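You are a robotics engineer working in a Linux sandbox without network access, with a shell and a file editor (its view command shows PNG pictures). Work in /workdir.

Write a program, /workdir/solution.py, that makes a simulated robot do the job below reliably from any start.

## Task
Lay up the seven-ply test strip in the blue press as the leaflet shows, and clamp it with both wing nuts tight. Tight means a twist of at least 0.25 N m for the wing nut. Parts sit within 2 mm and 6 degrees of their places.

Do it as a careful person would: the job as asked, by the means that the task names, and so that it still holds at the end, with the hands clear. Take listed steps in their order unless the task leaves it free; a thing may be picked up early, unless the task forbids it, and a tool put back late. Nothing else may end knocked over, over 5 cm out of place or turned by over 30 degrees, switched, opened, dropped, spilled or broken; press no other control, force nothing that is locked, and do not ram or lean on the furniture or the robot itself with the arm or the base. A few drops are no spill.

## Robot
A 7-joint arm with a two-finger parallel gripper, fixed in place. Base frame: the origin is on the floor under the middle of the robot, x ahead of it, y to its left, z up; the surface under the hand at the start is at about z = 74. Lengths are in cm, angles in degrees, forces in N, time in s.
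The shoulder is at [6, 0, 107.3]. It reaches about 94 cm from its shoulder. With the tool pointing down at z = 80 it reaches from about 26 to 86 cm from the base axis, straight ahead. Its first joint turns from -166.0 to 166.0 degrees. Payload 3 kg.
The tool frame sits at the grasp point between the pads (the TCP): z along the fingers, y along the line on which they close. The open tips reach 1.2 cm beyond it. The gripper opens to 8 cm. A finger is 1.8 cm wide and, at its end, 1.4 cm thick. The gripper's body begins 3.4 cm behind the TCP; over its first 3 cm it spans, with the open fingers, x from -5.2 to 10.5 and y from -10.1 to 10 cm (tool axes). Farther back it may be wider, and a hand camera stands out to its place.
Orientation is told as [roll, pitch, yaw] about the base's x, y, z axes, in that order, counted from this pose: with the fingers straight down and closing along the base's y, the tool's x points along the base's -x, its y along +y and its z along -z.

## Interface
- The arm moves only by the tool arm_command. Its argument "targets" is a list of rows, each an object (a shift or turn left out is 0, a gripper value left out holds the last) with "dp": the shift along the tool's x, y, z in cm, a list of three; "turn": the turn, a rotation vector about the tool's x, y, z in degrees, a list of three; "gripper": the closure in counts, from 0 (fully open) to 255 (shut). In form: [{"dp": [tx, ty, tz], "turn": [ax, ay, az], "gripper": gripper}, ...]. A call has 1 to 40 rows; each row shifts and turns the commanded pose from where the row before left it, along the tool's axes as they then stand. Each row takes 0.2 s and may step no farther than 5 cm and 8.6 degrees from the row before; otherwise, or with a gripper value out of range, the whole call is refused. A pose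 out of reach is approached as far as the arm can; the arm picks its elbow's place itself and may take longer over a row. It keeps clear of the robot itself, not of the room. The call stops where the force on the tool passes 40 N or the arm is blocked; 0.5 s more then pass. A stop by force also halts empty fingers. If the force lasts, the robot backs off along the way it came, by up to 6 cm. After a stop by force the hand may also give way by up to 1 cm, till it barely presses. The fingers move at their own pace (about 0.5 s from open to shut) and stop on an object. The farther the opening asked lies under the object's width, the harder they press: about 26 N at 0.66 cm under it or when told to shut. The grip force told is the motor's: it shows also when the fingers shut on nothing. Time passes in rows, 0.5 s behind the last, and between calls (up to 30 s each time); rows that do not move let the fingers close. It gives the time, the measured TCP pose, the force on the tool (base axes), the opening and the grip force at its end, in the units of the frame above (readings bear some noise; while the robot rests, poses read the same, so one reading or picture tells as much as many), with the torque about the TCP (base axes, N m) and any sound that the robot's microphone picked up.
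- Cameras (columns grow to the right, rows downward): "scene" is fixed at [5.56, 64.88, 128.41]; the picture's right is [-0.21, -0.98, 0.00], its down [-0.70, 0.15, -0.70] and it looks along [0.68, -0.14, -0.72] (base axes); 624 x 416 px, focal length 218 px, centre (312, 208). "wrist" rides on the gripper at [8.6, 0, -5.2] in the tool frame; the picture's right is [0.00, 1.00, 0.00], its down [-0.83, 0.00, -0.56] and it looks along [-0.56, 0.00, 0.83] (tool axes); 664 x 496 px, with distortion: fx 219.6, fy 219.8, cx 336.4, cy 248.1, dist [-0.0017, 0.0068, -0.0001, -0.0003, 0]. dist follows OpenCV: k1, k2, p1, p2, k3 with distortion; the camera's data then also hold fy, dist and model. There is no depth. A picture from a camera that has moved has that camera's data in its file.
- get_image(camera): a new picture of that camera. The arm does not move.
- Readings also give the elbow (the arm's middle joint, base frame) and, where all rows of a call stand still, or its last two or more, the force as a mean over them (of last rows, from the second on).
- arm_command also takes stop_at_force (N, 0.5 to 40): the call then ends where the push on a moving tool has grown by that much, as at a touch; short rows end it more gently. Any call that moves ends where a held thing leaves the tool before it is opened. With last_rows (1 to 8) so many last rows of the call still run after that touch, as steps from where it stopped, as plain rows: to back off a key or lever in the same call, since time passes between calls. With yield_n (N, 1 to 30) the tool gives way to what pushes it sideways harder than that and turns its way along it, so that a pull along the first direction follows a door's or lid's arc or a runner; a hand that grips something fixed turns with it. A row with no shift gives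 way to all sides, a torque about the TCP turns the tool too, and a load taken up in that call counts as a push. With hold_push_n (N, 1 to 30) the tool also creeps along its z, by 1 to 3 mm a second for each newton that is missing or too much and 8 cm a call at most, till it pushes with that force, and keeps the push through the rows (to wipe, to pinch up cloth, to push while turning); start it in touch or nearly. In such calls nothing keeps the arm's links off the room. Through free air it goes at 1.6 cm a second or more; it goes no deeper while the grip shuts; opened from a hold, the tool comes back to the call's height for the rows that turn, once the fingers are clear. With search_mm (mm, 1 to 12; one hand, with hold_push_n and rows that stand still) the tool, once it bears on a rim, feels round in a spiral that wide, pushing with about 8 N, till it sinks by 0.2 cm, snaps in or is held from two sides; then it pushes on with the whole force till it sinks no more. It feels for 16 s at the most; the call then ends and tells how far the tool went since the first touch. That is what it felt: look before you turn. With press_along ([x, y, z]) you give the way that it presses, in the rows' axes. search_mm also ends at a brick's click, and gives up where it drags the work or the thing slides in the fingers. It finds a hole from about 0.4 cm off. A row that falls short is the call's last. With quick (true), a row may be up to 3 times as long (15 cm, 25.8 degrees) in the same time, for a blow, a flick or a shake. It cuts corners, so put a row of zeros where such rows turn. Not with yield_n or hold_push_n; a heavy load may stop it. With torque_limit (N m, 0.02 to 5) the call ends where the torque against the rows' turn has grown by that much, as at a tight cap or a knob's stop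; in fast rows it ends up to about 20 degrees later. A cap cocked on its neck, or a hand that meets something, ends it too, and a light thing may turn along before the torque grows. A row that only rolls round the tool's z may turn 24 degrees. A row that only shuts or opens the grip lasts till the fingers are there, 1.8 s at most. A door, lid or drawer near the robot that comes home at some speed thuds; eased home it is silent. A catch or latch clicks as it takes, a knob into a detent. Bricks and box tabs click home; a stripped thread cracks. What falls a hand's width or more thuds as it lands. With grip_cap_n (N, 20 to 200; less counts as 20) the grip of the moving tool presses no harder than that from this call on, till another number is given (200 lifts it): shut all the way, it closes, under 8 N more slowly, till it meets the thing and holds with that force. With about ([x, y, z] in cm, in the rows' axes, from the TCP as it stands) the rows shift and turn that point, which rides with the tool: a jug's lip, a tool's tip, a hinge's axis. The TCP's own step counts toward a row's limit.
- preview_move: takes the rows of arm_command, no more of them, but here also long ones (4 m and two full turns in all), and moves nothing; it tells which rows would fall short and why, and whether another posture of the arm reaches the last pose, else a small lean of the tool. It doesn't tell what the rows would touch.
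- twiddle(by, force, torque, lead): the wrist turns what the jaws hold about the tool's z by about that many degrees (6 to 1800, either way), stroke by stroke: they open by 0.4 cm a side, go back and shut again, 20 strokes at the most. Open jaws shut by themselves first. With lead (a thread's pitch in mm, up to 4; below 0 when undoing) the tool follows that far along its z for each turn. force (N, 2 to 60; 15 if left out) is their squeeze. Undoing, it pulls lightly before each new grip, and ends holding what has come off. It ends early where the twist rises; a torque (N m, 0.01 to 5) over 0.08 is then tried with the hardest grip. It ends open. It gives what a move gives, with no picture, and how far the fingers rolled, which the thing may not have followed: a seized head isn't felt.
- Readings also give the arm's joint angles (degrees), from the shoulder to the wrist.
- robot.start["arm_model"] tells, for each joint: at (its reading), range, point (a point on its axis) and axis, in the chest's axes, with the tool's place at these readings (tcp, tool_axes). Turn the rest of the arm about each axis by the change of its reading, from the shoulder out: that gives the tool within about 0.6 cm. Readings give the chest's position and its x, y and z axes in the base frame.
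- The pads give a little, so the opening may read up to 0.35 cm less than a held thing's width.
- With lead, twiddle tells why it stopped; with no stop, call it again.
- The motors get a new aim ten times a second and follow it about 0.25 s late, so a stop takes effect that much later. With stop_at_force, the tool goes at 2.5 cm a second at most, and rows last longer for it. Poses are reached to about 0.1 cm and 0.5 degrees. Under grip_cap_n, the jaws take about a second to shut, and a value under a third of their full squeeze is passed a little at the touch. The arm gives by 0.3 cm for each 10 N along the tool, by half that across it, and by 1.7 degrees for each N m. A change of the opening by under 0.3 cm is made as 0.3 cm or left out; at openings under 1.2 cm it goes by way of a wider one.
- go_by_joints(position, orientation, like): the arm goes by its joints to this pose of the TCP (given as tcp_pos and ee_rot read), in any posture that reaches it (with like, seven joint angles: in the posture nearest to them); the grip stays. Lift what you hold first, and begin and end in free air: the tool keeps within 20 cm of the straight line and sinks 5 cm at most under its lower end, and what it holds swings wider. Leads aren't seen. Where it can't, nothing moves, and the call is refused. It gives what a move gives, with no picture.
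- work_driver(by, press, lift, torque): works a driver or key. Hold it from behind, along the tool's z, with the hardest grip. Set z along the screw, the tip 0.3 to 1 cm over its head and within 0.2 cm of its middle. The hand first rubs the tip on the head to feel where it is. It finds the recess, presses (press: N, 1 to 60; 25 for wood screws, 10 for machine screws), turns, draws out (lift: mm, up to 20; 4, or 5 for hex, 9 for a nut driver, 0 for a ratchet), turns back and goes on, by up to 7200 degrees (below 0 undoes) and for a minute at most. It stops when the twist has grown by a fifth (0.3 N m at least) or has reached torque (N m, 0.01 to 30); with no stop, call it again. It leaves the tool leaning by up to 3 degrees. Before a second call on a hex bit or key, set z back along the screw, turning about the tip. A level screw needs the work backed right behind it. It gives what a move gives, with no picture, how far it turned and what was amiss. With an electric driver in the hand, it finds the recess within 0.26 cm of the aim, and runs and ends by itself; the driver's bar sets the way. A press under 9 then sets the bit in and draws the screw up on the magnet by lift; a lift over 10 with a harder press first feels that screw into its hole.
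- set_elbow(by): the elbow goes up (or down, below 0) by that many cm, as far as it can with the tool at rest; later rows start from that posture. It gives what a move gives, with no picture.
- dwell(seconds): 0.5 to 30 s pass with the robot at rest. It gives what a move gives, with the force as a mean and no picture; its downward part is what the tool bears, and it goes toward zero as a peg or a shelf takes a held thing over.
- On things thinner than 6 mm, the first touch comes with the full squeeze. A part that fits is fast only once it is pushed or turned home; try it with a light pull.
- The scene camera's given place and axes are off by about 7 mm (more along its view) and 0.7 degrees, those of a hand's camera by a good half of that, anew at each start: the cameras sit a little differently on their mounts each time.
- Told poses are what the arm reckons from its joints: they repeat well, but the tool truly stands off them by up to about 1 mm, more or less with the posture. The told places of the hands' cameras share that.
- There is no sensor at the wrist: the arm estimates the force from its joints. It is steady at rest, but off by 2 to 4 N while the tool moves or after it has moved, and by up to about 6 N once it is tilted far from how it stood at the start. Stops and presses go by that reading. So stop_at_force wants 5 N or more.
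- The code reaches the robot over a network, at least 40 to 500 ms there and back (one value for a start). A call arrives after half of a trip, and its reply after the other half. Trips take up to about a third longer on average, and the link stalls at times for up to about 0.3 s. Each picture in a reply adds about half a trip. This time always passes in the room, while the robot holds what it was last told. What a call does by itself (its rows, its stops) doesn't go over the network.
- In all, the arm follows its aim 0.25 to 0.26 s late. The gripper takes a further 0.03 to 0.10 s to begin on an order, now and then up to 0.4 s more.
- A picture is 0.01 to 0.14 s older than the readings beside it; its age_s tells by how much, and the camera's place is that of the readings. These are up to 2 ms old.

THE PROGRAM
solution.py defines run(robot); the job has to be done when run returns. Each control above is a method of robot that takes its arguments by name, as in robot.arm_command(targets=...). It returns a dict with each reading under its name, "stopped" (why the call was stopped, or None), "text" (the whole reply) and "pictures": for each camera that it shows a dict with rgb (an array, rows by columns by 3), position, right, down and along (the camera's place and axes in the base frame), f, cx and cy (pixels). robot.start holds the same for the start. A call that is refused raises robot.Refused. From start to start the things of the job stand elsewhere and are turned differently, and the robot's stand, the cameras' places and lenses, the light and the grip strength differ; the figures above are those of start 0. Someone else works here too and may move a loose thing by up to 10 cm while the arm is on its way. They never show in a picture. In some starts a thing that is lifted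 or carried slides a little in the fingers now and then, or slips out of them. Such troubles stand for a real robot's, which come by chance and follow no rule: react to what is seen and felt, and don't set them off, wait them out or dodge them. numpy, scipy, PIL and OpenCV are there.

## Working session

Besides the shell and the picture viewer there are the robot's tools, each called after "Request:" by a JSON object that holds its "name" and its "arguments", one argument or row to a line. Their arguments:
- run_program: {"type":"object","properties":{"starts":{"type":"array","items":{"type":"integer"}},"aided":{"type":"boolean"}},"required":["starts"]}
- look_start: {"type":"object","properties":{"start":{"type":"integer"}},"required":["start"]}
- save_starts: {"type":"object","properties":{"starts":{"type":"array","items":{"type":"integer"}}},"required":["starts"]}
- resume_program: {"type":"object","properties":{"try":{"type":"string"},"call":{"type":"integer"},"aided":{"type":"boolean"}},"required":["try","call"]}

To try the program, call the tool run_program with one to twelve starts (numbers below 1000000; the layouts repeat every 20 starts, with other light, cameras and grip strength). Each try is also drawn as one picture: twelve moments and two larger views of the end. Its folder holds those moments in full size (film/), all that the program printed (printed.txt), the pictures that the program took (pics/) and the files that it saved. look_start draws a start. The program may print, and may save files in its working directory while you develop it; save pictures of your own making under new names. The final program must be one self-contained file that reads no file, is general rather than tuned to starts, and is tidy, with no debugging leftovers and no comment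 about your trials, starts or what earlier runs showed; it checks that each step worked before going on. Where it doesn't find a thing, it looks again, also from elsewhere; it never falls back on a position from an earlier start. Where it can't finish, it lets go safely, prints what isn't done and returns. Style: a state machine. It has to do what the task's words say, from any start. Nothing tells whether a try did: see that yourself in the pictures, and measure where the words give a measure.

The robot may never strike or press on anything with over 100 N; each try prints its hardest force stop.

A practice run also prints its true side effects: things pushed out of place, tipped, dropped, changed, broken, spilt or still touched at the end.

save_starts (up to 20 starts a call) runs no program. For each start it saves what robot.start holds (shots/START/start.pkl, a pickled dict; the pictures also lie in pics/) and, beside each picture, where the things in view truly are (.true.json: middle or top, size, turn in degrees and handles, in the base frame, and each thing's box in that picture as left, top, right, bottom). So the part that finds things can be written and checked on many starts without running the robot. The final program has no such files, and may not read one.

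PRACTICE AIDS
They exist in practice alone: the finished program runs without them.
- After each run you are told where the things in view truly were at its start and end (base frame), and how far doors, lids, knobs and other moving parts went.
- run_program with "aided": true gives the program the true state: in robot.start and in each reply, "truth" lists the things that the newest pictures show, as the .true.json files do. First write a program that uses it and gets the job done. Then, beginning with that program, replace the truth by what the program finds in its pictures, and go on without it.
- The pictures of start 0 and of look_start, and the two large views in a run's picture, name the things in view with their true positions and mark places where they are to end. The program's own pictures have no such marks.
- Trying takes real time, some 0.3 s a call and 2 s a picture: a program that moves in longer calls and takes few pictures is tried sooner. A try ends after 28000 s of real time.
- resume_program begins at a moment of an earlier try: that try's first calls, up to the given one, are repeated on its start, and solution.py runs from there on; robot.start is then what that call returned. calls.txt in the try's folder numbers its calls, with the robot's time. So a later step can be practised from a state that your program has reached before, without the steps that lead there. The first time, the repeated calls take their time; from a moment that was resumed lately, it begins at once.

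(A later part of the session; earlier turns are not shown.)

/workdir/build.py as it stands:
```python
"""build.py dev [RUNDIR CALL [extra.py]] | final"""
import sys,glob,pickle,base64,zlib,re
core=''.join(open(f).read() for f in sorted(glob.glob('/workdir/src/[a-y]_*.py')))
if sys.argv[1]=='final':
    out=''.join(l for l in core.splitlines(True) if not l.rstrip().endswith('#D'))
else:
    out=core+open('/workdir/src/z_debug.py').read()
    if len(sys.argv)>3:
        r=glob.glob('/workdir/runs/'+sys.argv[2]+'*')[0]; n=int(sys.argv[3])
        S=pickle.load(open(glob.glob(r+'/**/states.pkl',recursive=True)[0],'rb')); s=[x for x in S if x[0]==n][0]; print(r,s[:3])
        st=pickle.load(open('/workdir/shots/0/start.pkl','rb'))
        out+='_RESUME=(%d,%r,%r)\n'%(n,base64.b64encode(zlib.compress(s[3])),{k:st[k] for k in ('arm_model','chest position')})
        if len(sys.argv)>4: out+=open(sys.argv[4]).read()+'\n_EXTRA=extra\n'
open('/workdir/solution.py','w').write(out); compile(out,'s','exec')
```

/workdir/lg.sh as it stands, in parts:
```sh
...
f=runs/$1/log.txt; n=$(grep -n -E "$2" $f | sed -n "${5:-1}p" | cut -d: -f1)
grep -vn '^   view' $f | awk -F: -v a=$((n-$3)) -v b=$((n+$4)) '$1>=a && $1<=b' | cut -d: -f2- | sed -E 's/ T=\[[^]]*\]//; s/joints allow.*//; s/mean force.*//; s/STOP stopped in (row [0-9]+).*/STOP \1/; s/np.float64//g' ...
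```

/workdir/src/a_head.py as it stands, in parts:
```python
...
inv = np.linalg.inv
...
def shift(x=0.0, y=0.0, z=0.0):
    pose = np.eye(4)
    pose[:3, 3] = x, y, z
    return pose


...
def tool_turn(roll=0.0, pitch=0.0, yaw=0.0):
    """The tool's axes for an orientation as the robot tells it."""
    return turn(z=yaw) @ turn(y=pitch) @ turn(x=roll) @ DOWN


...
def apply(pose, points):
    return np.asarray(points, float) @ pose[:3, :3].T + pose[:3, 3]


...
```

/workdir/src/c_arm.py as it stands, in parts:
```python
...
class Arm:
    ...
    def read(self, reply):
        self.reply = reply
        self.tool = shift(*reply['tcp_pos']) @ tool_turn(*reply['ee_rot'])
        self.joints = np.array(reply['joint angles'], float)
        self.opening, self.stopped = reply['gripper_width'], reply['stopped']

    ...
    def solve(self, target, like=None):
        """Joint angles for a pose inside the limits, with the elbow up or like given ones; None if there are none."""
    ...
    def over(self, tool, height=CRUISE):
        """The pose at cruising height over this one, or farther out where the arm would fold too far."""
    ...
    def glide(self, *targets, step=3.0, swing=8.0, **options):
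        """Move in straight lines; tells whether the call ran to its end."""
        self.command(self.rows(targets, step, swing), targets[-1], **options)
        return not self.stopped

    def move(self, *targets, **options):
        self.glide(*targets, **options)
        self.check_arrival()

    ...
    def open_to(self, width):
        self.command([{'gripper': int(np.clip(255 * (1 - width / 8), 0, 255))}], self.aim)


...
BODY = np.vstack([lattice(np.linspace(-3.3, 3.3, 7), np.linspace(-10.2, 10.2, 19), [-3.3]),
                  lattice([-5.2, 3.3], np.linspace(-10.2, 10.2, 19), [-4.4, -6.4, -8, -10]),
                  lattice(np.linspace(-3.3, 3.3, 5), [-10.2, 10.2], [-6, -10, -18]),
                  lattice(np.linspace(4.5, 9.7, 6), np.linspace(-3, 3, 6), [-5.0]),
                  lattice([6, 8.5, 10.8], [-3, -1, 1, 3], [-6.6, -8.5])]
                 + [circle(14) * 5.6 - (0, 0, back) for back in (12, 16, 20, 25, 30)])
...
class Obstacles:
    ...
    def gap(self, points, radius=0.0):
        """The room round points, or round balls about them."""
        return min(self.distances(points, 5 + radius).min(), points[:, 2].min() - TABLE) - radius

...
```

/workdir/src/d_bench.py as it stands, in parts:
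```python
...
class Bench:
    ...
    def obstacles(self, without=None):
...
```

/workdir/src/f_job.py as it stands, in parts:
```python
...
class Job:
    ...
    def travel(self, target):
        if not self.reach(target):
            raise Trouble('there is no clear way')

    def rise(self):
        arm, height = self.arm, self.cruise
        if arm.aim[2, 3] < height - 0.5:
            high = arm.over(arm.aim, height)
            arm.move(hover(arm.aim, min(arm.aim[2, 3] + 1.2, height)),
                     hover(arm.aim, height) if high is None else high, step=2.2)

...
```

Request:
{"name": "run_program", "arguments": {
  "starts": [22,27,28,30,31,32,33,35,37,38,29,36]
}}

```text
start 22: the program ran to its end; ended at 1573 s after 838 calls; force stops 0; side effects: none; picture: runs/024_start22/film.png
truly, at the start (base frame, cm): face veneer middle [66.1, 3.9, 75.9], turned -49.0 degrees; crossband middle [9.0, 53.5, 76.0], turned -48.0 degrees; crossband middle [15.4, 47.0, 76.0], turned -45.0 degrees; crossband middle [21.9, 40.4, 76.0], turned -46.0 degrees; core veneer middle [72.1, 9.5, 75.9], turned -47.0 degrees; crossband middle [14.9, 59.3, 76.0], turned -43.0 degrees; crossband middle [21.3, 52.8, 76.0], turned -45.0 degrees; crossband middle [27.8, 46.3, 76.0], turned -45.0 degrees; core veneer middle [84.3, 20.4, 75.9], turned -48.0 degrees; crossband middle [20.7, 65.2, 76.0], turned -48.0 degrees; crossband middle [27.2, 58.7, 76.0], turned -47.0 degrees; crossband middle [33.7, 52.1, 76.0], turned -44.0 degrees; face veneer middle [78.0, 15.1, 75.9], turned -48.0 degrees; pressure plate middle [37.8, 25.7, 74.5], turned -48.0 degrees; clamp beam middle [47.1, 28.0, 75.5], turned -39.0 degrees; thick washer middle [22.5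, 76.0, 75.8], turned -46.0 degrees
truly, at the end (base frame, cm): face veneer middle [52.7, 37.1, 75.9], turned -45.0 degrees; crossband middle [47.7, 42.2, 76.9], turned -45.0 degrees; crossband middle [52.7, 37.2, 76.3], turned -45.0 degrees; crossband middle [47.7, 42.2, 76.3], turned -45.0 degrees; core veneer middle [52.7, 37.2, 76.6], turned -45.0 degrees; crossband middle [57.7, 32.1, 76.9], turned 135.0 degrees; crossband middle [52.7, 37.2, 76.9], turned -45.0 degrees; crossband middle [57.7, 32.1, 76.3], turned 135.0 degrees; core veneer middle [52.7, 37.1, 77.2], turned -45.0 degrees; crossband middle [57.7, 32.1, 77.5], turned 135.0 degrees; crossband middle [52.7, 37.2, 77.6], turned -45.0 degrees; crossband middle [47.7, 42.2, 77.6], turned 135.0 degrees; face veneer middle [52.7, 37.1, 77.9], turned -45.0 degrees; pressure plate middle [52.8, 37.1, 78.5], turned -45.0 degrees; clamp beam middle [52.8, 37.2, 80.5], turned -45.0 degrees; thick washer middle [42.9, 46.8, 82.2], turned -63.0 degrees
laid 19 t 1573.0 ['the face veneer of ply 1 does not go in', 'the face veneer of ply 1 does not go in', 'the face veneer of ply 1 does not go in', 'the face veneer of ply 1 does not go in', 'the crossband 1 of ply 4 does not go in', 'the crossband 3 of ply 4 does not go in']

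start 27: the program ran to its end; ended at 1279 s after 693 calls; force stops 0; side effects: none; picture: runs/024_start27/film.png
truly, at the start (base frame, cm): face veneer middle [66.7, 2.0, 75.9], turned -38.0 degrees; crossband middle [2.1, 56.8, 76.0], turned -52.0 degrees; crossband middle [8.0, 49.7, 76.0], turned -50.0 degrees; crossband middle [14.0, 42.7, 76.0], turned -51.0 degrees; core veneer middle [71.6, 8.6, 75.9], turned -37.0 degrees; crossband middle [8.4, 62.1, 76.0], turned -47.0 degrees; crossband middle [14.4, 55.1, 76.0], turned -49.0 degrees; crossband middle [20.3, 48.1, 76.0], turned -50.0 degrees; core veneer middle [81.6, 21.6, 75.9], turned -38.0 degrees; crossband middle [14.7, 67.5, 76.0], turned -52.0 degrees; crossband middle [20.7, 60.5, 76.0], turned -51.0 degrees; crossband middle [26.6, 53.5, 76.0], turned -48.0 degrees; face veneer middle [76.4, 15.2, 75.9], turned -38.0 degrees; pressure plate middle [36.4, 18.2, 74.5], turned -42.0 degrees; clamp beam middle [35.8, 31.7, 75.5], turned -46.0 degrees; thick washer middle [19.1, 80.3, 75.8], turned -52.0 degrees
truly, at the end (base frame, cm): face veneer middle [45.6, 37.2, 75.9], turned -45.0 degrees; crossband middle [40.6, 42.1, 76.9], turned -45.0 degrees; crossband middle [45.6, 37.2, 76.3], turned -45.0 degrees; crossband middle [40.6, 42.1, 76.3], turned -45.0 degrees; core veneer middle [45.6, 37.2, 76.6], turned -45.0 degrees; crossband middle [40.6, 42.1, 77.6], turned -45.0 degrees; crossband middle [45.5, 37.2, 76.9], turned -45.0 degrees; core veneer middle [45.6, 37.1, 77.2], turned -45.0 degrees; crossband middle [45.5, 37.2, 77.6], turned -45.0 degrees; crossband middle [50.6, 32.1, 76.9], turned -45.0 degrees; face veneer middle [45.6, 37.2, 77.9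], turned -45.0 degrees; pressure plate middle [45.6, 37.1, 78.5], turned -45.0 degrees; clamp beam middle [45.5, 37.1, 80.5], turned -45.0 degrees; thick washer middle [35.8, 46.9, 82.3], turned -66.0 degrees; wing nut middle [35.9, 46.9, 83.8], turned 68.0 degrees; wing nut middle [55.4, 27.4, 83.7], turned 59.0 degrees
laid 19 t 1278.7 []

start 28: the program ran to its end; ended at 1383 s after 728 calls; force stops 0; side effects: none; picture: runs/024_start28/film.png
truly, at the start (base frame, cm): face veneer middle [48.3, 11.8, 75.9], turned -57.0 degrees; crossband middle [-4.2, 60.2, 76.0], turned -45.0 degrees; crossband middle [2.6, 54.0, 76.0], turned -43.0 degrees; crossband middle [9.4, 47.7, 76.0], turned -44.0 degrees; core veneer middle [55.0, 16.5, 75.9], turned -55.0 degrees; crossband middle [1.4, 66.3, 76.0], turned -40.0 degrees; crossband middle [8.2, 60.1, 76.0], turned -42.0 degrees; crossband middle [15.0, 53.9, 76.0], turned -42.0 degrees; core veneer middle [68.7, 25.5, 75.9], turned -56.0 degrees; crossband middle [7.0, 72.4, 76.0], turned -45.0 degrees; crossband middle [13.8, 66.2, 76.0], turned -44.0 degrees; crossband middle [20.6, 60.0, 76.0], turned -41.0 degrees; face veneer middle [61.7, 21.2, 75.9], turned -56.0 degrees; pressure plate middle [25.4, 31.2, 74.5], turned 139.0 degrees; clamp beam middle [30.2, 36.4, 75.5], turned -44.0 degrees; thick washer middle [13.6, 79.5, 75.8], turned -46.0 degrees
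truly, at the end (base frame, cm): face veneer middle [38.6, 44.2, 75.9], turned -45.0 degrees; crossband middle [38.5, 44.3, 76.3], turned -45.0 degrees; crossband middle [33.6, 49.2, 76.3], turned -45.0 degrees; core veneer middle [38.6, 44.2, 76.6], turned -45.0 degrees; crossband middle [33.6, 49.2, 77.6], turned -45.0 degrees; core veneer middle [38.5, 44.2, 77.2], turned -45.0 degrees; crossband middle [38.5, 44.3, 77.6], turned -45.0 degrees; face veneer middle [38.6, 44.2, 77.9], turned -45.0 degrees; pressure plate middle [38.5, 44.3, 78.5], turned 135.0 degrees; clamp beam middle [38.6, 44.1, 80.5], turned -45.0 degrees; thick washer middle [28.9, 54.0, 82.3], turned -62.0 degrees; wing nut middle [28.8, 53.9, 83.8], turned 142.0 degrees; nut board middle [20.5, 72.3, 74.8], turned -46.0 degrees; wide stick board middle [8.2, 60.1, 74.9], turned -42.0 degrees; leaflet middle [63.9, 59.6, 87.3], turned -50.0 degrees
laid 19 t 1383.0 []

start 30: the program ran to its end; ended at 1483 s after 784 calls; force stops 0; side effects: none; picture: runs/024_start30/film.png
truly, at the start (base frame, cm): face veneer middle [54.7, 11.0, 75.9], turned -57.0 degrees; crossband middle [-1.5, 64.4, 76.0], turned -41.0 degrees; crossband middle [5.7, 58.6, 76.0], turned -39.0 degrees; crossband middle [12.9, 52.8, 76.0], turned -40.0 degrees; core veneer middle [61.5, 15.6, 75.9], turned -56.0 degrees; crossband middle [3.7, 70.8, 76.0], turned -36.0 degrees; crossband middle [10.9, 65.1, 76.0], turned -38.0 degrees; crossband middle [18.1, 59.3, 76.0], turned -39.0 degrees; core veneer middle [75.3, 24.6, 75.9], turned -57.0 degrees; crossband middle [8.9, 77.3, 76.0], turned -41.0 degrees; crossband middle [16.1, 71.5, 76.0], turned -40.0 degrees; crossband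 middle [23.3, 65.8, 76.0], turned -37.0 degrees; face veneer middle [68.3, 20.3, 75.9], turned -57.0 degrees; pressure plate middle [30.5, 34.6, 74.5], turned -51.0 degrees; clamp beam middle [38.0, 37.8, 75.5], turned -45.0 degrees; thick washer middle [17.9, 83.1, 75.8], turned -47.0 degrees
truly, at the end (base frame, cm): pressure plate middle [45.6, 44.2, 78.5], turned -45.0 degrees; clamp beam middle [45.7, 44.1, 80.5], turned -45.0 degrees; thick washer middle [35.9, 53.9, 82.2], turned -64.0 degrees; wing nut middle [55.4, 34.4, 83.7], turned 93.0 degrees; wing nut middle [35.9, 53.9, 83.7], turned 9.0 degrees; nut board middle [24.8, 75.7, 74.8], turned -47.0 degrees; wide stick board middle [10.9, 65.1, 74.9], turned -39.0 degrees; leaflet middle [69.7, 59.9, 87.3], turned -52.0 degrees
laid 19 t 1482.9 ['the crossband 1 of ply 2 does not go in', 'something is in the way of the fingers', 'the move was stopped: stopped in row 6: the held thing left ']

start 31: the program ran to its end; ended at 1463 s after 734 calls; force stops 0; side effects: none; picture: runs/024_start31/film.png
truly, at the start (base frame, cm): face veneer middle [58.5, -1.0, 75.9], turned -46.0 degrees; crossband middle [1.8, 54.3, 76.0], turned -49.0 degrees; crossband middle [8.1, 47.6, 76.0], turned -47.0 degrees; crossband middle [14.4, 40.9, 76.0], turned -48.0 degrees; core veneer middle [64.2, 4.8, 75.9], turned -44.0 degrees; crossband middle [7.9, 60.0, 76.0], turned -45.0 degrees; crossband middle [14.2, 53.3, 76.0], turned -46.0 degrees; crossband middle [20.4, 46.5, 76.0], turned -47.0 degrees; core veneer middle [75.9, 16.4, 75.9], turned -45.0 degrees; crossband middle [14.0, 65.7, 76.0], turned -49.0 degrees; crossband middle [20.2, 58.9, 76.0], turned -49.0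 degrees; crossband middle [26.5, 52.2, 76.0], turned -45.0 degrees; face veneer middle [69.9, 10.8, 75.9], turned -45.0 degrees; pressure plate middle [40.2, 16.2, 74.5], turned -52.0 degrees; clamp beam middle [38.2, 29.2, 75.5], turned -46.0 degrees; thick washer middle [15.2, 77.3, 75.8], turned -37.0 degrees
truly, at the end (base frame, cm): pressure plate middle [45.6, 37.2, 78.5], turned -45.0 degrees; clamp beam middle [45.7, 37.2, 80.5], turned -45.0 degrees; thick washer middle [35.9, 46.8, 82.2], turned -53.0 degrees; wing nut middle [35.9, 46.9, 83.7], turned 19.0 degrees; wide stick board middle [14.2, 53.3, 74.9], turned -47.0 degrees; nut board middle [23.2, 71.3, 74.8], turned -37.0 degrees; leaflet middle [73.2, 49.3, 87.3], turned -26.0 degrees
laid 19 t 1462.4 ['the move was stopped: the held thing left the tool; the comm', 'the move was stopped: the held thing left the tool; the comm']

start 32: the program ran to its end; ended at 1408 s after 723 calls; force stops 2, the hardest at 40 N; side effects: none; picture: runs/024_start32/film.png
truly, at the start (base frame, cm): face veneer middle [53.5, 7.6, 75.9], turned -49.0 degrees; crossband middle [3.2, 62.7, 76.0], turned -49.0 degrees; crossband middle [9.5, 56.0, 76.0], turned -47.0 degrees; crossband middle [15.8, 49.3, 76.0], turned -48.0 degrees; core veneer middle [59.5, 13.2, 75.9], turned -47.0 degrees; crossband middle [9.3, 68.4, 76.0], turned -44.0 degrees; crossband middle [15.6, 61.6, 76.0], turned -46.0 degrees; crossband middle [21.8, 54.9, 76.0], turned -47.0 degrees; core veneer middle [71.8, 24.1, 75.9], turned -48.0 degrees; crossband middle [15.3, 74.0, 76.0], turned -49.0 degrees; crossband middle [21.6, 67.3, 76.0], turned -48.0 degrees; crossband middle [27.9, 60.6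, 76.0], turned -45.0 degrees; face veneer middle [65.5, 18.8, 75.9], turned -48.0 degrees; pressure plate middle [36.2, 26.3, 74.5], turned -49.0 degrees; clamp beam middle [38.5, 36.2, 75.5], turned -44.0 degrees; wing nut middle [-5.1, 68.2, 75.0], turned 82.0 degrees
truly, at the end (base frame, cm): face veneer middle [45.7, 44.2, 75.9], turned -45.0 degrees; crossband middle [40.6, 49.2, 76.9], turned -45.0 degrees; crossband middle [45.6, 44.3, 76.3], turned -45.0 degrees; crossband middle [40.6, 49.2, 76.3], turned -45.0 degrees; core veneer middle [45.6, 44.2, 76.6], turned -45.0 degrees; crossband middle [45.6, 44.3, 76.9], turned -45.0 degrees; crossband middle [50.7, 39.2, 76.3], turned 135.0 degrees; core veneer middle [45.7, 44.2, 77.2], turned -45.0 degrees; crossband middle [50.6, 39.2, 77.6], turned 135.0 degrees; crossband middle [45.6, 44.3, 77.6], turned -45.0 degrees; crossband middle [50.6, 39.2, 76.9], turned -45.0 degrees; face veneer middle [45.6, 44.2, 77.9], turned -45.0 degrees; pressure plate middle [45.7, 44.2, 78.5], turned -45.0 degrees; clamp beam middle [45.6, 44.2, 80.5], turned -45.0 degrees; thick washer middle [35.8, 53.9, 82.2], turned -40.0 degrees; wing nut middle [35.9, 53.9, 83.7], turned -55.0 degrees
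laid 19 t 1408.0 ['the thread has not caught', 'the move was stopped: stopped in row 2: the force on the too', 'the move was stopped: stopped in row 2: the force on the too']

start 33: the program ran to its end; ended at 1549 s after 726 calls; force stops 0; side effects: none; picture: runs/024_start33/film.png
truly, at the start (base frame, cm): face veneer middle [61.8, -1.8, 75.9], turned -64.0 degrees; crossband middle [3.1, 54.0, 76.0], turned -51.0 degrees; crossband middle [9.2, 47.1, 76.0], turned -49.0 degrees; crossband middle [15.3, 40.2, 76.0], turned -50.0 degrees; core veneer middle [69.1, 1.9, 75.9], turned -63.0 degrees; crossband middle [9.4, 59.5, 76.0], turned -46.0 degrees; crossband middle [15.4, 52.6, 76.0], turned -48.0 degrees; crossband middle [21.5, 45.7, 76.0], turned -49.0 degrees; core veneer middle [83.8, 9.2, 75.9], turned -64.0 degrees; crossband middle [15.6, 65.0, 76.0], turned -51.0 degrees; crossband middle [21.7, 58.1, 76.0], turned -50.0 degrees; crossband middle [27.7, 51.2, 76.0], turned -47.0 degrees; face veneer middle [76.3, 5.8, 75.9], turned -64.0 degrees; pressure plate middle [41.3, 13.8, 74.5], turned -39.0 degrees; clamp beam middle [40.0, 28.1, 75.5], turned -42.0 degrees; wing nut middle [51.8, 39.8, 75.4], turned -141.0 degrees
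truly, at the end (base frame, cm): pressure plate middle [49.1, 33.6, 78.5], turned -45.0 degrees; clamp beam middle [49.2, 33.5, 80.5], turned -45.0 degrees; thick washer middle [39.4, 43.4, 82.2], turned -47.0 degrees; wing nut middle [58.9, 23.8, 83.7], turned -19.0 degrees; wing nut middle [39.4, 43.3, 83.7], turned -15.0 degrees; wide stick board middle [15.4, 52.6, 74.9], turned -49.0 degrees; leaflet middle [70.0, 51.4, 87.3], turned -51.0 degrees; nut board middle [28.9, 68.8, 74.8], turned -32.0 degrees
laid 19 t 1549.3 []

start 35: the program ran to its end; ended at 1524 s after 826 calls; force stops 0; side effects: none; picture: runs/024_start35/film.png
truly, at the start (base frame, cm): face veneer middle [61.2, 8.3, 75.9], turned -55.0 degrees; crossband middle [-0.3, 60.2, 76.0], turned -47.0 degrees; crossband middle [6.3, 53.8, 76.0], turned -44.0 degrees; crossband middle [12.9, 47.4, 76.0], turned -45.0 degrees; core veneer middle [67.8, 13.1, 75.9], turned -54.0 degrees; crossband middle [5.5, 66.2, 76.0], turned -42.0 degrees; crossband middle [12.1, 59.7, 76.0], turned -44.0 degrees; crossband middle [18.7, 53.3, 76.0], turned -44.0 degrees; core veneer middle [81.2, 22.6, 75.9], turned -55.0 degrees; crossband middle [11.3, 72.1, 76.0], turned -47.0 degrees; crossband middle [17.9, 65.7, 76.0], turned -46.0 degrees; crossband middle [24.5, 59.3, 76.0], turned -43.0 degrees; face veneer middle [74.4, 18.1, 75.9], turned -55.0 degrees; pressure plate middle [26.9, 30.1, 74.5], turned 136.0 degrees; clamp beam middle [33.7, 37.6, 75.5], turned -46.0 degrees; thick washer middle [15.9, 78.1, 75.8], turned -45.0 degrees
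truly, at the end (base frame, cm): face veneer middle [42.1, 40.7, 75.9], turned -45.0 degrees; crossband middle [37.0, 45.7, 76.9], turned -45.0 degrees; core veneer middle [42.1, 40.6, 76.6], turned -45.0 degrees; crossband middle [37.1, 45.7, 77.6], turned -45.0 degrees; crossband middle [42.0, 40.7, 76.9], turned -45.0 degrees; core veneer middle [42.1, 40.6, 77.2], turned -45.0 degrees; crossband middle [42.0, 40.7, 77.6], turned -45.0 degrees; face veneer middle [42.1, 40.7, 77.9], turned -45.0 degrees; pressure plate middle [42.1, 40.6, 78.5], turned 135.0 degrees; clamp beam middle [42.1, 40.6, 80.5], turned -45.0 degrees; thick washer middle [32.3, 50.4, 82.2], turned -60.0 degrees; wing nut middle [32.3, 50.4, 83.7], turned -131.0 degrees; wide stick board middle [12.1, 59.7, 74.9], turned -44.0 degrees; nut board middle [23.0, 71.1, 74.8], turned -45.0 degrees; leaflet middle [64.2, 60.4, 87.3], turned -45.0 degrees
laid 19 t 1524.0 ['the face veneer is not where it was', 'something is in the way of the fingers', 'the move was stopped: stopped in row 8: the held thing left ', 'the move was stopped: stopped in row 4: the held thing left ', 'the nut is not where it was', 'the nut is not where it was']

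start 37: the program ran to its end; ended at 1350 s after 670 calls; force stops 1, the hardest at 40 N; side effects: none; picture: runs/024_start37/film.png
truly, at the start (base frame, cm): face veneer middle [29.1, -38.3, 75.9], turned -92.0 degrees; crossband middle [28.3, 36.4, 76.0], turned -85.0 degrees; crossband middle [29.5, 27.3, 76.0], turned -83.0 degrees; crossband middle [30.7, 18.2, 76.0], turned -84.0 degrees; core veneer middle [37.3, -38.3, 75.9], turned -90.0 degrees; crossband middle [36.6, 37.5, 76.0], turned -80.0 degrees; crossband middle [37.8, 28.4, 76.0], turned -82.0 degrees; crossband middle [38.9, 19.2, 76.0], turned -82.0 degrees; core veneer middle [53.7, -38.7, 75.9], turned -91.0 degrees; crossband middle [44.8, 38.6, 76.0], turned -85.0 degrees; crossband middle [46.0, 29.4, 76.0], turned -84.0 degrees; crossband middle [47.2, 20.3, 76.0], turned -81.0 degrees; face veneer middle [45.5, -38.3, 75.9], turned -91.0 degrees; pressure plate middle [29.6, -0.4, 74.5], turned 78.0 degrees; clamp beam middle [38.4, -6.6, 75.5], turned -89.0 degrees; thick washer middle [65.6, 39.3, 75.8], turned -94.0 degrees
truly, at the end (base frame, cm): face veneer middle [48.6, -6.1, 75.9], turned -90.0 degrees; crossband middle [48.6, 1.1, 76.9], turned -90.0 degrees; crossband middle [48.5, -5.9, 76.3], turned -90.0 degrees; crossband middle [48.6, 1.1, 76.3], turned -90.0 degrees; core veneer middle [48.5, -6.1, 76.6], turned -90.0 degrees; crossband middle [48.6, 1.1, 77.6], turned -90.0 degrees; crossband middle [48.5, -5.9, 76.9], turned -90.0 degrees; core veneer middle [48.5, -6.0, 77.2], turned -90.0 degrees; crossband middle [48.5, -5.9, 77.6], turned -90.0 degrees; face veneer middle [48.5, -6.0, 77.9], turned -90.0 degrees; pressure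 plate middle [48.5, -6.0, 78.5], turned 90.0 degrees; clamp beam middle [48.6, -6.1, 80.5], turned -90.0 degrees; thick washer middle [48.5, 7.8, 82.2], turned -121.0 degrees; wing nut middle [48.5, -19.8, 83.7], turned 121.0 degrees; wing nut middle [48.5, 7.8, 83.7], turned 170.0 degrees; wide stick board middle [37.8, 28.4, 74.9], turned -83.0 degrees
laid 19 t 1350.0 ['the pressure plate is not where it was']

start 38: the program ran to its end; ended at 1396 s after 688 calls; force stops 0; side effects: none; picture: runs/024_start38/film.png
truly, at the start (base frame, cm): face veneer middle [46.4, -26.8, 75.9], turned -95.0 degrees; crossband middle [35.4, 53.5, 76.0], turned -91.0 degrees; crossband middle [35.6, 44.3, 76.0], turned -88.0 degrees; crossband middle [35.9, 35.1, 76.0], turned -90.0 degrees; core veneer middle [54.6, -27.3, 75.9], turned -93.0 degrees; crossband middle [43.7, 53.7, 76.0], turned -86.0 degrees; crossband middle [43.9, 44.5, 76.0], turned -88.0 degrees; crossband middle [44.2, 35.3, 76.0], turned -88.0 degrees; core veneer middle [70.9, -28.6, 75.9], turned -94.0 degrees; crossband middle [52.0, 53.9, 76.0], turned -91.0 degrees; crossband middle [52.2, 44.7, 76.0], turned -90.0 degrees; crossband middle [52.5, 35.5, 76.0], turned -87.0 degrees; face veneer middle [62.8, -27.7, 75.9], turned -94.0 degrees; pressure plate middle [33.5, 6.8, 74.5], turned -87.0 degrees; clamp beam middle [42.6, 5.1, 75.5], turned -88.0 degrees; wing nut middle [63.0, 25.6, 75.0], turned -114.0 degrees
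truly, at the end (base frame, cm): face veneer middle [53.5, 9.1, 75.9], turned -90.0 degrees; crossband middle [53.6, 16.1, 76.3], turned -90.0 degrees; core veneer middle [53.5, 9.0, 76.6], turned -90.0 degrees; crossband middle [53.6, 9.1, 77.6], turned -90.0 degrees; crossband middle [53.6, 16.1, 76.9], turned -90.0 degrees; crossband middle [53.5, 9.1, 76.3], turned -90.0 degrees; core veneer middle [53.6, 9.1, 77.2], turned -90.0 degrees; crossband middle [53.5, 1.9, 77.6], turned 90.0 degrees; crossband middle [53.6, 16.1, 77.5], turned -90.0 degrees; face veneer middle [53.5, 9.1, 77.9], turned -90.0 degrees; pressure plate middle [53.5, 9.1, 78.5], turned -90.0 degrees; clamp beam middle [53.5, 9.0, 80.5], turned -90.0 degrees; thick washer middle [53.5, -4.8, 82.2], turned -121.0 degrees; thick washer middle [53.5, 22.9, 82.2], turned -117.0 degrees; wing nut middle [53.5, 22.8, 83.7], turned -116.0 degrees; wing nut middle [53.5, -4.8, 83.7], turned 165.0 degrees
laid 19 t 1396.3 []

start 29: the program ran to its end; ended at 1202 s after 546 calls; force stops 0; side effects: none; picture: runs/024_start29/film.png
truly, at the start (base frame, cm): face veneer middle [66.6, 7.5, 75.9], turned -52.0 degrees; crossband middle [1.7, 54.7, 76.0], turned -43.0 degrees; crossband middle [8.7, 48.7, 76.0], turned -41.0 degrees; crossband middle [15.7, 42.8, 76.0], turned -42.0 degrees; core veneer middle [72.9, 12.7, 75.9], turned -50.0 degrees; crossband middle [7.1, 61.0, 76.0], turned -38.0 degrees; crossband middle [14.1, 55.0, 76.0], turned -40.0 degrees; crossband middle [21.1, 49.1, 76.0], turned -40.0 degrees; core veneer middle [85.7, 23.0, 75.9], turned -51.0 degrees; crossband middle [12.4, 67.3, 76.0], turned -43.0 degrees; crossband middle [19.4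, 61.4, 76.0], turned -42.0 degrees; crossband middle [26.4, 55.4, 76.0], turned -39.0 degrees; face veneer middle [79.2, 18.0, 75.9], turned -51.0 degrees; pressure plate middle [57.6, 39.9, 74.5], turned -51.0 degrees; clamp beam middle [34.1, 27.3, 75.5], turned -58.0 degrees; thick washer middle [16.7, 76.0, 75.8], turned -44.0 degrees
truly, at the end (base frame, cm): face veneer middle [45.6, 37.1, 75.9], turned -45.0 degrees; core veneer middle [45.7, 37.1, 76.6], turned -45.0 degrees; crossband middle [50.6, 32.2, 77.5], turned 135.0 degrees; face veneer middle [45.7, 37.1, 77.9], turned -45.0 degrees; pressure plate middle [51.4, 46.4, 75.1], turned -38.0 degrees; clamp beam middle [34.1, 27.3, 75.5], turned -58.0 degrees; thick washer middle [16.7, 76.0, 75.8], turned -44.0 degrees; thick washer middle [20.9, 72.0, 75.8], turned -44.0 degrees; wing nut middle [46.7, 54.5, 75.3], turned -43.0 degrees; wing nut middle [37.0, 70.4, 75.0], turned -144.0 degrees; leaflet middle [62.2, 57.7, 87.3], turned -43.0 degrees; nut board middle [23.9, 69.1, 74.8], turned -44.0 degrees
Not done: pressure plate, clamp beam, washer 1, washer 2, wing nut 1, wing nut 2, tightening the nuts.
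laid 13 t 1201.7 ['the crossband 1 of ply 6 does not go in', 'the crossband is not where it was', 'the face veneer of ply 7 does not lie right', 'the move was stopped: the held thing left the tool; the comm', 'the move was stopped: the held thing left the tool; the comm', 'no pressure plate can be taken', 'no pressure plate can be taken', 'no pressure plate can be taken', 'no pressure plate can be taken', 'no pressure plate can be taken', 'no pressure plate can be taken', 'no pressure plate can be taken', 'no pressure plate can be taken', 'no pressure plate can be taken', 'no pressure plate can be taken', 'no pressure plate can be taken', 'no pressure plate can be taken']

start 36: the program ran to its end; ended at 1006 s after 560 calls; force stops 0; side effects: none; picture: runs/024_start36/film.png
truly, at the start (base frame, cm): face veneer middle [53.4, -46.5, 75.9], turned -102.0 degrees; crossband middle [48.0, 31.0, 76.0], turned -90.0 degrees; crossband middle [48.4, 21.8, 76.0], turned -88.0 degrees; crossband middle [48.8, 12.6, 76.0], turned -89.0 degrees; core veneer middle [61.4, -47.9, 75.9], turned -100.0 degrees; crossband middle [56.3, 31.3, 76.0], turned -85.0 degrees; crossband middle [56.7, 22.1, 76.0], turned -87.0 degrees; crossband middle [57.1, 12.9, 76.0], turned -87.0 degrees; core veneer middle [77.5, -51.1, 75.9], turned -101.0 degrees; crossband middle [64.6, 31.7, 76.0], turned -90.0 degrees; crossband middle [65.0, 22.5, 76.0], turned -89.0 degrees; crossband middle [65.4, 13.3, 76.0], turned -86.0 degrees; face veneer middle [69.5, -49.3, 75.9], turned -101.0 degrees; pressure plate middle [49.2, -14.3, 74.5], turned -79.0 degrees; clamp beam middle [58.1, -10.7, 75.5], turned -89.0 degrees; thick washer middle [75.9, 27.4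, 75.8], turned -94.0 degrees
truly, at the end (base frame, cm): face veneer middle [68.5, -15.9, 75.9], turned -90.0 degrees; crossband middle [68.5, -23.1, 76.3], turned 90.0 degrees; core veneer middle [68.5, -16.0, 76.6], turned -90.0 degrees; crossband middle [68.6, -23.1, 76.9], turned 90.0 degrees; crossband middle [68.6, -15.9, 76.9], turned -90.0 degrees; crossband middle [68.5, -8.9, 76.9], turned -90.0 degrees; core veneer middle [76.3, -48.3, 75.7], turned -109.0 degrees; crossband middle [64.6, 31.7, 76.0], turned -90.0 degrees; crossband middle [65.0, 22.5, 76.0], turned -89.0 degrees; crossband middle [65.4, 13.3, 76.0], turned -86.0 degrees; face veneer middle [71.0, -49.8, 75.9], turned -109.0 degrees; pressure plate middle [49.2, -14.3, 74.5], turned -79.0 degrees; clamp beam middle [58.1, -10.7, 75.5], turned -89.0 degrees; thick washer middle [75.9, 27.4, 75.8], turned -94.0 degrees; thick washer middle [75.6, 21.6, 75.8], turned -94.0 degrees; wing nut middle [84.5, 12.2, 75.0], turned -121.0 degrees
Not done: core veneer of ply 5, crossband 1 of ply 6, crossband 2 of ply 6, crossband 3 of ply 6, face veneer of ply 7, pressure plate, clamp beam, washer 1, washer 2, wing nut 1, wing nut 2, tightening the nuts.
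laid 8 t 1005.9 ['the crossband 1 of ply 2 does not go in', 'the crossband 2 of ply 2 does not go in', 'the crossband 2 of ply 2 does not go in', 'the crossband 2 of ply 2 does not go in', 'the crossband 2 of ply 2 does not go in', 'the crossband 2 of ply 2 does not go in', 'the crossband 2 of ply 2 does not go in', 'the core veneer of ply 3 does not go in', 'the core veneer of ply 3 does not go in', 'the core veneer of ply 3 does not go in', 'the core veneer of ply 3 does not go in', 'the core veneer of ply 3 does not go in', 'the core veneer of ply 3 does not go in', 'the core veneer of ply 3 does not go in', 'the crossband 1 of ply 4 does not go in', 'the crossband 1 of ply 4 does not go in', 'the crossband 1 of ply 4 does not go in', 'the crossband 1 of ply 4 does not go in', 'the crossband 1 of ply 4 does not go in', 'the crossband 1 of ply 4 does not go in', 'the core veneer is not where it was', 'the grip missed the core veneer', 'no core veneer can be taken', 'no core veneer can be taken', 'no core veneer can be taken', 'no core veneer can be taken', 'no core veneer can be taken', 'no core veneer can be taken', 'no core veneer can be taken', 'no core veneer can be taken', 'no core veneer can be taken', 'no core veneer can be taken', 'no core veneer can be taken']
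```

```bash
cd /workdir && for s in 36 22 30 29; do echo "-- $s"; grep -E "^  sound" runs/024_start$s/log.txt | head -8 | tr '\n' ' '; echo; grep -B3 "does not go in" runs/024_start$s/log.txt | grep -E "#|let go" | sed -E 's/ T=\[[^]]*\]//; s/STOP stopped in (row [0-9]+).*/STOP \1/; s/joints allow.*//' | cut -c1-150 | head -$([ $s = 36 ] && echo 18 || echo 6); done
```

```text
-- 36
  sound 0.09   sound 0.0   sound 0.0   sound -0.01   sound -0.01   sound -0.03   sound -0.02   sound -0.01 
   #67 arm t=136 p=[68.69, -9.06, 80.76] r=[0.1, 1.2, 89.9] F=[-0.1, 0.0, 0.0] w=5.08 g=35  
   #68 arm t=137 p=[68.63, -9.07, 78.9] r=[-0.2, 0.9, 90.2] F=[2.1, 0.3, 1.0] w=5.08 g=35 STOP row 6
  let go [ 6.64  0.06  2.79 -0.3  -0.27  0.38]
   #98 arm t=183 p=[68.71, -16.26, 80.8] r=[0.3, 0.3, 89.8] F=[1.1, -1.7, 1.0] w=5.08 g=35  
   #99 arm t=185 p=[68.71, -16.34, 78.87] r=[0.3, 0.3, 89.8] F=[-0.7, -1.7, 1.9] w=5.08 g=35 STOP row 5
  let go [-0.38 -0.03  2.8   0.1   0.08  0.14]
   #104 arm t=190 p=[68.74, -16.27, 80.78] r=[-0.1, -0.2, 89.8] F=[-0.7, -1.2, 0.7] w=5.08 g=35  
   #105 arm t=192 p=[68.65, -16.31, 78.78] r=[0.1, 0.0, 89.7] F=[-1.1, -0.5, 3.9] w=5.08 g=35 STOP row 6
  let go [-0.37  0.03  2.7  -0.1   0.09  0.04]
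   #110 arm t=197 p=[68.67, -16.23, 80.77] r=[0.0, 0.0, 89.7] F=[0.8, 0.8, 1.6] w=5.08 g=35  
   #111 arm t=199 p=[68.67, -16.29, 78.83] r=[-0.1, 0.0, 89.7] F=[-2.9, -0.9, 3.7] w=5.08 g=35 STOP row 6
  let go [-0.39  0.01  2.8  -0.3  -0.14  0.04]
   #130 arm t=224 p=[68.66, -16.35, 80.77] r=[0.1, 0.0, 90.1] F=[1.5, -2.1, 2.6] w=5.08 g=35  
   #131 arm t=226 p=[68.64, -16.33, 79.01] r=[0.1, 0.1, 90.1] F=[-0.4, 0.3, 2.8] w=5.08 g=35 STOP row 5
  let go [-0.31  0.04  2.75  0.   -0.11  0.08]
   #138 arm t=233 p=[68.71, -16.41, 80.74] r=[0.1, 0.1, 90.1] F=[-0.1, -0.7, 0.9] w=5.08 g=35  
   #139 arm t=234 p=[68.65, -16.43, 79.01] r=[0.1, 0.0, 90.1] F=[0.3, -1.5, 3.8] w=5.08 g=34 STOP row 5
  let go [-0.41  0.03  2.8   0.   -0.21  0.08]
-- 22
  sound 0.02   sound -0.03   sound -0.03   sound -0.03   sound -0.01   sound -0.05   sound -0.03   sound 0.0 
   #43 arm t=94 p=[53.87, 36.04, 80.65] r=[0.0, 0.1, 135.2] F=[2.4, -1.1, 0.9] w=5.08 g=38  
   #44 arm t=96 p=[53.88, 35.98, 78.79] r=[-0.1, 0.2, 135.0] F=[-1.6, -1.9, 2.1] w=5.08 g=38 STOP row 5
  let go [-0.03  0.02  2.66 -0.1   0.02 -0.09]
   #51 arm t=102 p=[53.93, 36.03, 80.7] r=[-0.1, 0.2, 135.0] F=[0.2, 0.2, 1.2] w=5.08 g=38  
   #52 arm t=104 p=[53.91, 35.99, 78.84] r=[-0.2, 0.2, 135.1] F=[0.5, -1.7, 0.6] w=5.08 g=38 STOP row 5
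  let go [-0.05 -0.    2.75 -0.2   0.03  0.01]
-- 30
  sound 0.22   sound -0.04   sound -0.03   sound -0.02   sound -0.04   sound -0.04   sound -0.05   sound -0.05 
   #64 arm t=134 p=[40.95, 48.96, 80.9] r=[0.2, -0.1, 135.0] F=[0.8, 1.3, 0.5] w=5.07 g=43  
   #65 arm t=135 p=[40.91, 48.94, 78.92] r=[0.2, -0.1, 135.0] F=[-0.2, 1.8, 2.0] w=5.07 g=43 STOP row 6
  let go [ 6.67  0.04  2.67  0.1  -0.1  -0.07]
-- 29
  sound 0.04   sound 0.01   sound -0.02   sound -0.03   sound 0.0   sound -0.0   sound -0.03   sound -0.03 
   #268 arm t=557 p=[40.96, 41.67, 80.76] r=[-0.2, -0.3, 135.1] F=[-2.5, -1.4, 1.4] w=5.12 g=42  
   #269 arm t=559 p=[41.03, 41.65, 78.96] r=[-0.3, -0.5, 135.0] F=[0.1, -1.1, 3.2] w=5.12 g=42  
  let go [ 6.63 -0.04  2.82 -0.2  -0.4  -0.2 ]
```

```bash
cd /workdir && grep -E "^== take_stock|^  press|^  seat" runs/024_start36/log.txt runs/024_start22/log.txt | cut -c1-170; cat > x1.py <<'EOF'
def extra(job):
    arm, press = job.arm, job.bench.press.pose
    arm.read(job.robot.dwell(seconds=0.5)); arm.open_to(0)
    for x, yaw in ((3.5, 0), (-3.5, 0), (-9.8, 0), (9.8, 0), (3.5, 180), (-3.5, 180), (3.5, 0)):
        tool = press @ shift(x, 0, 2.6) @ tool_turn(yaw=yaw)
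        if job.bench.obstacles().gap(apply(tool, BODY)) < 0.4 or arm.solve(tool) is None: print(x, yaw, 'no'); continue
        job.travel(arm.over(tool)); arm.move(tool)
        out = []
        for side in (1, -1, 1, -1):
            arm.move(shift(*(side * 0.6 * press[:3, 1])) @ tool)
            ran = arm.glide(shift(*(side * 1.8 * press[:3, 1])) @ tool, step=0.06, stop_at_force=7)
            out.append(round(float((inv(press) @ arm.tool)[1, 3]), 3))
        print(x, yaw, out, round(np.mean(out[:2]), 3), round(np.mean(out[2:]), 3), arm.reply['wrist_force'], arm.opening)
        arm.move(tool); job.rise()
EOF
python build.py dev 024_start36 32 x1.py
```

```text
runs/024_start36/log.txt:  seat [ 0.43  0.09  0.31 -0.48  0.26  0.33] press [ 68.68 -15.96  75.78  -0.06   0.05  89.87] [(240, 0.88), (207, 0.99), (240, 0.68), (339, 0.81
runs/024_start36/log.txt:  press [ 68.68 -15.95  75.79  -0.09   0.06  89.88] [(180, 0.88), (207, 0.99), (180, 0.64), (247, 0.82), (0, 0)]
runs/024_start36/log.txt:== take_stock [0 laid] after call 32 t=59 cpu=17
runs/024_start22/log.txt:  seat [-0.35  0.05 -0.1   0.4   0.19 -0.19] press [ 52.8   37.1   75.76   0.02   0.02 134.94] [(240, 0.9), (208, 1.0), (240, 0.88), (376, 0.72),
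runs/024_start22/log.txt:  press [ 52.79  37.1   75.74   0.01   0.06 134.96] [(180, 0.89), (208, 1.0), (180, 0.84), (248, 0.76), (0, 0)]
runs/024_start22/log.txt:== take_stock [0 laid] after call 31 t=51 cpu=17
/workdir/runs/024_start36 (32, 'take_stock', 0)
```

Request:
{"name": "resume_program", "arguments": {
  "try": "024_start36",
  "call": 32
}}

```text
start 36: the program ran to its end; ended at 142 s after 38 calls; force stops 0; side effects: none; picture: runs/025_start36/film.png
truly, at the start (base frame, cm): face veneer middle [53.4, -46.5, 75.9], turned -102.0 degrees; crossband middle [48.0, 31.0, 76.0], turned -90.0 degrees; crossband middle [48.4, 21.8, 76.0], turned -88.0 degrees; crossband middle [48.8, 12.6, 76.0], turned -89.0 degrees; core veneer middle [61.4, -47.9, 75.9], turned -100.0 degrees; crossband middle [56.3, 31.3, 76.0], turned -85.0 degrees; crossband middle [56.7, 22.1, 76.0], turned -87.0 degrees; crossband middle [57.1, 12.9, 76.0], turned -87.0 degrees; core veneer middle [77.5, -51.1, 75.9], turned -101.0 degrees; crossband middle [64.6, 31.7, 76.0], turned -90.0 degrees; crossband middle [65.0, 22.5, 76.0], turned -89.0 degrees; crossband middle [65.4, 13.3, 76.0], turned -86.0 degrees; face veneer middle [69.5, -49.3, 75.9], turned -101.0 degrees; pressure plate middle [49.2, -14.3, 74.5], turned -79.0 degrees; clamp beam middle [58.1, -10.7, 75.5], turned -89.0 degrees; thick washer middle [75.9, 27.4, 75.8], turned -94.0 degrees
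truly, at the end (base frame, cm): face veneer middle [53.4, -46.5, 75.9], turned -102.0 degrees; crossband middle [48.0, 31.0, 76.0], turned -90.0 degrees; crossband middle [48.4, 21.8, 76.0], turned -88.0 degrees; crossband middle [48.8, 12.6, 76.0], turned -89.0 degrees; core veneer middle [61.4, -47.9, 75.9], turned -100.0 degrees; crossband middle [56.3, 31.3, 76.0], turned -85.0 degrees; crossband middle [56.7, 22.1, 76.0], turned -87.0 degrees; crossband middle [57.1, 12.9, 76.0], turned -87.0 degrees; crossband middle [64.6, 31.7, 76.0], turned -90.0 degrees; crossband middle [65.0, 22.5, 76.0], turned -89.0 degrees; crossband middle [65.4, 13.3, 76.0], turned -86.0 degrees; face veneer middle [69.5, -49.3, 75.9], turned -101.0 degrees; pressure plate middle [49.2, -14.3, 74.5], turned -79.0 degrees; clamp beam middle [58.1, -10.7, 75.5], turned -89.0 degrees; thick washer middle [75.9, 27.4, 75.8], turned -94.0 degrees; thick washer middle [75.6, 21.6, 75.8], turned -94.0 degrees
3.5 0 [1.449, -1.181, 1.479, -1.181] 0.134 0.149 [-1.9, 0.8, -0.7] 0.0
-3.5 0 no
-9.8 0 no
9.8 0 no
3.5 180 no
-3.5 180 [1.454, -1.206, 1.444, -1.196] 0.124 0.124 [-0.3, 1.0, 0.7] 0.0
3.5 0 [1.449, -1.201, 1.439, -1.201] 0.124 0.119 [-3.0, -1.1, 1.5] 0.0
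laid 0 t 142.1 []
```

```bash
cd /workdir && n=$(grep -n "^== drag" runs/024_start36/log.txt | head -1 | cut -d: -f1); tail -n +$((n-2)) runs/024_start36/log.txt | grep -v -E '^   view| pic$|go_ |inf None|  spot' | sed -E 's/ T=\[[^]]*\]//; s/joints allow.*//; s/mean force.*//; s/STOP stopped in (row [0-9]+: .{0,30}).*/STOP \1/; s/np.float64//g' | cut -c1-165 | head -64
```

```text
  grip core veneer 24.96 (array([ 80.18, -37.65,  76.35,   1.68, -16.39, -99.7 ]), 6.6)
== drag [8 laid] after call 431 t=674 cpu=99
   #433 arm t=708 p=[78.42, -46.72, 87.64] r=[0.2, -27.9, -11.2] F=[-0.8, -1.5, 0.3] w=7.95 g=0  
  locate [ 77.61 -51.16  76.08  -0.05  -0.06  78.56] 1.0 [(15, 1.0), (0, 0), (15, 1.0), (40, 1.0), (0, 0)]
   #435 arm t=710 p=[78.42, -46.72, 87.64] r=[0.2, -27.9, -11.2] F=[-0.9, -1.5, 0.3] w=0.00 g=24  
   #436 arm t=711 p=[78.4, -46.76, 78.7] r=[0.2, -28.0, -11.2] F=[1.9, -0.6, -0.7] w=0.00 g=24  
   #437 arm t=714 p=[78.42, -46.79, 77.68] r=[0.2, -27.9, -11.2] F=[0.6, -2.7, 1.2] w=0.00 g=24 STOP row 14: the force on the tool changed 
   #438 arm t=718 p=[79.27, -42.62, 77.67] r=[-0.1, -28.3, -11.2] F=[-1.4, -6.3, 7.3] w=0.00 g=24  
   #439 arm t=720 p=[79.26, -42.33, 86.98] r=[-0.1, -28.2, -11.2] F=[1.0, -3.0, -0.5] w=0.00 g=24  
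== choose [8 laid] after call 439 t=720 cpu=100
  grip core veneer 24.7 (array([  80.29,  -37.97,   76.32,    1.61,  -16.33, -100.01]), 6.6)
== approach [8 laid] after call 439 t=720 cpu=105
   #441 arm t=729 p=[80.32, -37.98, 87.64] r=[12.3, -8.2, -101.4] F=[0.2, -1.0, 1.0] w=6.60 g=0  
  locate [ 78.3  -47.74  76.15  -0.02   0.02  78.73] 0.6444444444444445 [(0, 0), (40, 0.9), (15, 0.13), (40, 0.9), (0, 0)]
  TROUBLE the core veneer is not where it was
== recover [8 laid] after call 442 t=729 cpu=105
   #443 dwe t=730 p=[80.32, -37.98, 87.64] r=[12.3, -8.2, -101.4] F=[0.2, -0.8, 0.9] w=6.60 g=0  
== search [8 laid] after call 443 t=730 cpu=105
   #444 arm t=731 p=[80.32, -37.98, 87.64] r=[12.3, -8.2, -101.4] F=[0.2, -0.9, 1.1] w=8.00 g=0  
== choose [8 laid] after call 450 t=738 cpu=111
  grip core veneer 25.09 (array([  80.12,  -38.33,   76.51,    9.63,  -11.68, -100.76]), 6.6)
== drag [8 laid] after call 450 t=738 cpu=133
   #452 arm t=769 p=[78.23, -47.64, 87.62] r=[-0.1, -28.1, -11.2] F=[1.3, -1.1, -1.1] w=8.00 g=0  
  locate [ 77.84 -49.8   76.08  -1.01  -0.88  78.65] 1.0 [(15, 1.0), (0, 0), (15, 1.0), (40, 1.0), (0, 0)]
   #454 arm t=770 p=[78.23, -47.63, 87.61] r=[-0.1, -28.1, -11.2] F=[1.1, -1.2, -1.2] w=0.00 g=27  
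   #455 arm t=772 p=[78.25, -47.64, 78.68] r=[-0.1, -28.1, -11.1] F=[-0.2, -1.3, -0.8] w=0.00 g=27  
   #456 arm t=775 p=[78.26, -47.69, 77.69] r=[-0.1, -28.1, -11.2] F=[0.5, -1.8, 1.3] w=0.00 g=27 STOP row 14: the force on the tool changed 
   #457 arm t=777 p=[78.82, -45.4, 77.66] r=[-0.3, -28.4, -11.2] F=[1.1, -6.3, 8.2] w=0.00 g=27  
   #458 arm t=779 p=[78.82, -45.16, 86.98] r=[0.1, -28.0, -11.5] F=[0.5, -2.3, -1.0] w=0.00 g=27  
== choose [8 laid] after call 458 t=779 cpu=134
  grip core veneer 25.83 (array([ 80.21, -38.49,  76.32,   1.63, -16.32, -99.92]), 6.6)
== approach [8 laid] after call 458 t=779 cpu=139
   #460 arm t=788 p=[80.23, -38.48, 87.57] r=[12.2, -8.1, -101.3] F=[0.6, -2.7, 1.5] w=6.60 g=0  
  locate [ 78.29 -48.33  76.15   0.02  -0.01  78.74] 1.0 [(0, 0), (40, 1.0), (15, 1.0), (40, 1.0), (0, 0)]
== choose [8 laid] after call 461 t=788 cpu=139
  grip core veneer 27.81 (array([ 80.08, -39.31,  76.75,  -5.41, -21.97, -98.46]), 5.9)
== approach [8 laid] after call 461 t=788 cpu=143
   #463 arm t=794 p=[80.09, -39.27, 87.64] r=[12.1, -16.1, -101.4] F=[0.8, -1.7, 1.8] w=5.89 g=0  
  locate [ 78.29 -48.23  76.14   0.    -0.01  78.75] 1.0 [(0, 0), (40, 1.0), (15, 1.0), (40, 1.0), (0, 0)]
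   #465 arm t=795 p=[80.1, -39.22, 80.4] r=[12.2, -16.1, -101.4] F=[-0.2, -0.4, -1.3] w=5.89 g=0  
  locate [ 78.31 -48.11  76.15  -0.2    0.15  78.77] 0.89375 [(15, 0.6), (80, 0.99), (30, 1.0), (80, 0.99), (0, 0)]
== grasp [8 laid] after call 466 t=795 cpu=143
   #467 arm t=798 p=[80.06, -39.05, 76.8] r=[12.0, -16.1, -101.3] F=[-0.2, -1.5, 3.5] w=5.91 g=0  
   #468 arm t=799 p=[80.07, -39.03, 76.7] r=[11.9, -16.1, -101.4] F=[1.0, 0.2, 1.8] w=0.26 g=35  
   #469 arm t=800 p=[80.16, -39.05, 76.74] r=[11.9, -16.0, -101.4] F=[-0.5, -0.8, 0.7] w=5.94 g=0  
  TROUBLE the grip missed the core veneer
== recover [8 laid] after call 469 t=800 cpu=143
   #470 dwe t=801 p=[80.15, -39.05, 76.73] r=[11.9, -16.0, -101.4] F=[-0.5, -0.8, 0.6] w=5.94 g=0  
   #471 arm t=803 p=[80.11, -39.05, 87.59] r=[11.8, -16.0, -101.3] F=[0.7, -0.8, 0.0] w=5.94 g=0  
== search [8 laid] after call 471 t=803 cpu=143
   #472 arm t=804 p=[80.13, -39.06, 87.62] r=[11.9, -16.0, -101.3] F=[0.8, -0.6, 1.2] w=8.00 g=0  
== choose [8 laid] after call 478 t=811 cpu=152
  TROUBLE no core veneer can be taken
== recover [8 laid] after call 478 t=811 cpu=155
   #479 dwe t=824 p=[74.95, -45.9, 91.97] r=[-9.3, 3.3, 76.1] F=[0.5, -2.4, 1.2] w=8.00 g=0  
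== search [8 laid] after call 479 t=824 cpu=155
   #480 arm t=824 p=[74.95, -45.9, 91.97] r=[-9.3, 3.3, 76.1] F=[0.4, -2.5, 1.3] w=8.00 g=0  
== choose [8 laid] after call 486 t=832 cpu=163
  TROUBLE no core veneer can be taken
== recover [8 laid] after call 486 t=832 cpu=166
   #487 dwe t=844 p=[73.18, -46.08, 92.03] r=[9.4, 3.5, -144.1] F=[-0.7, -1.6, -0.2] w=8.00 g=0  
== search [8 laid] after call 487 t=844 cpu=166
   #488 arm t=845 p=[73.18, -46.08, 92.03] r=[9.4, 3.5, -144.1] F=[-0.8, -1.6, -0.3] w=8.00 g=0  
== choose [8 laid] after call 494 t=852 cpu=171
```

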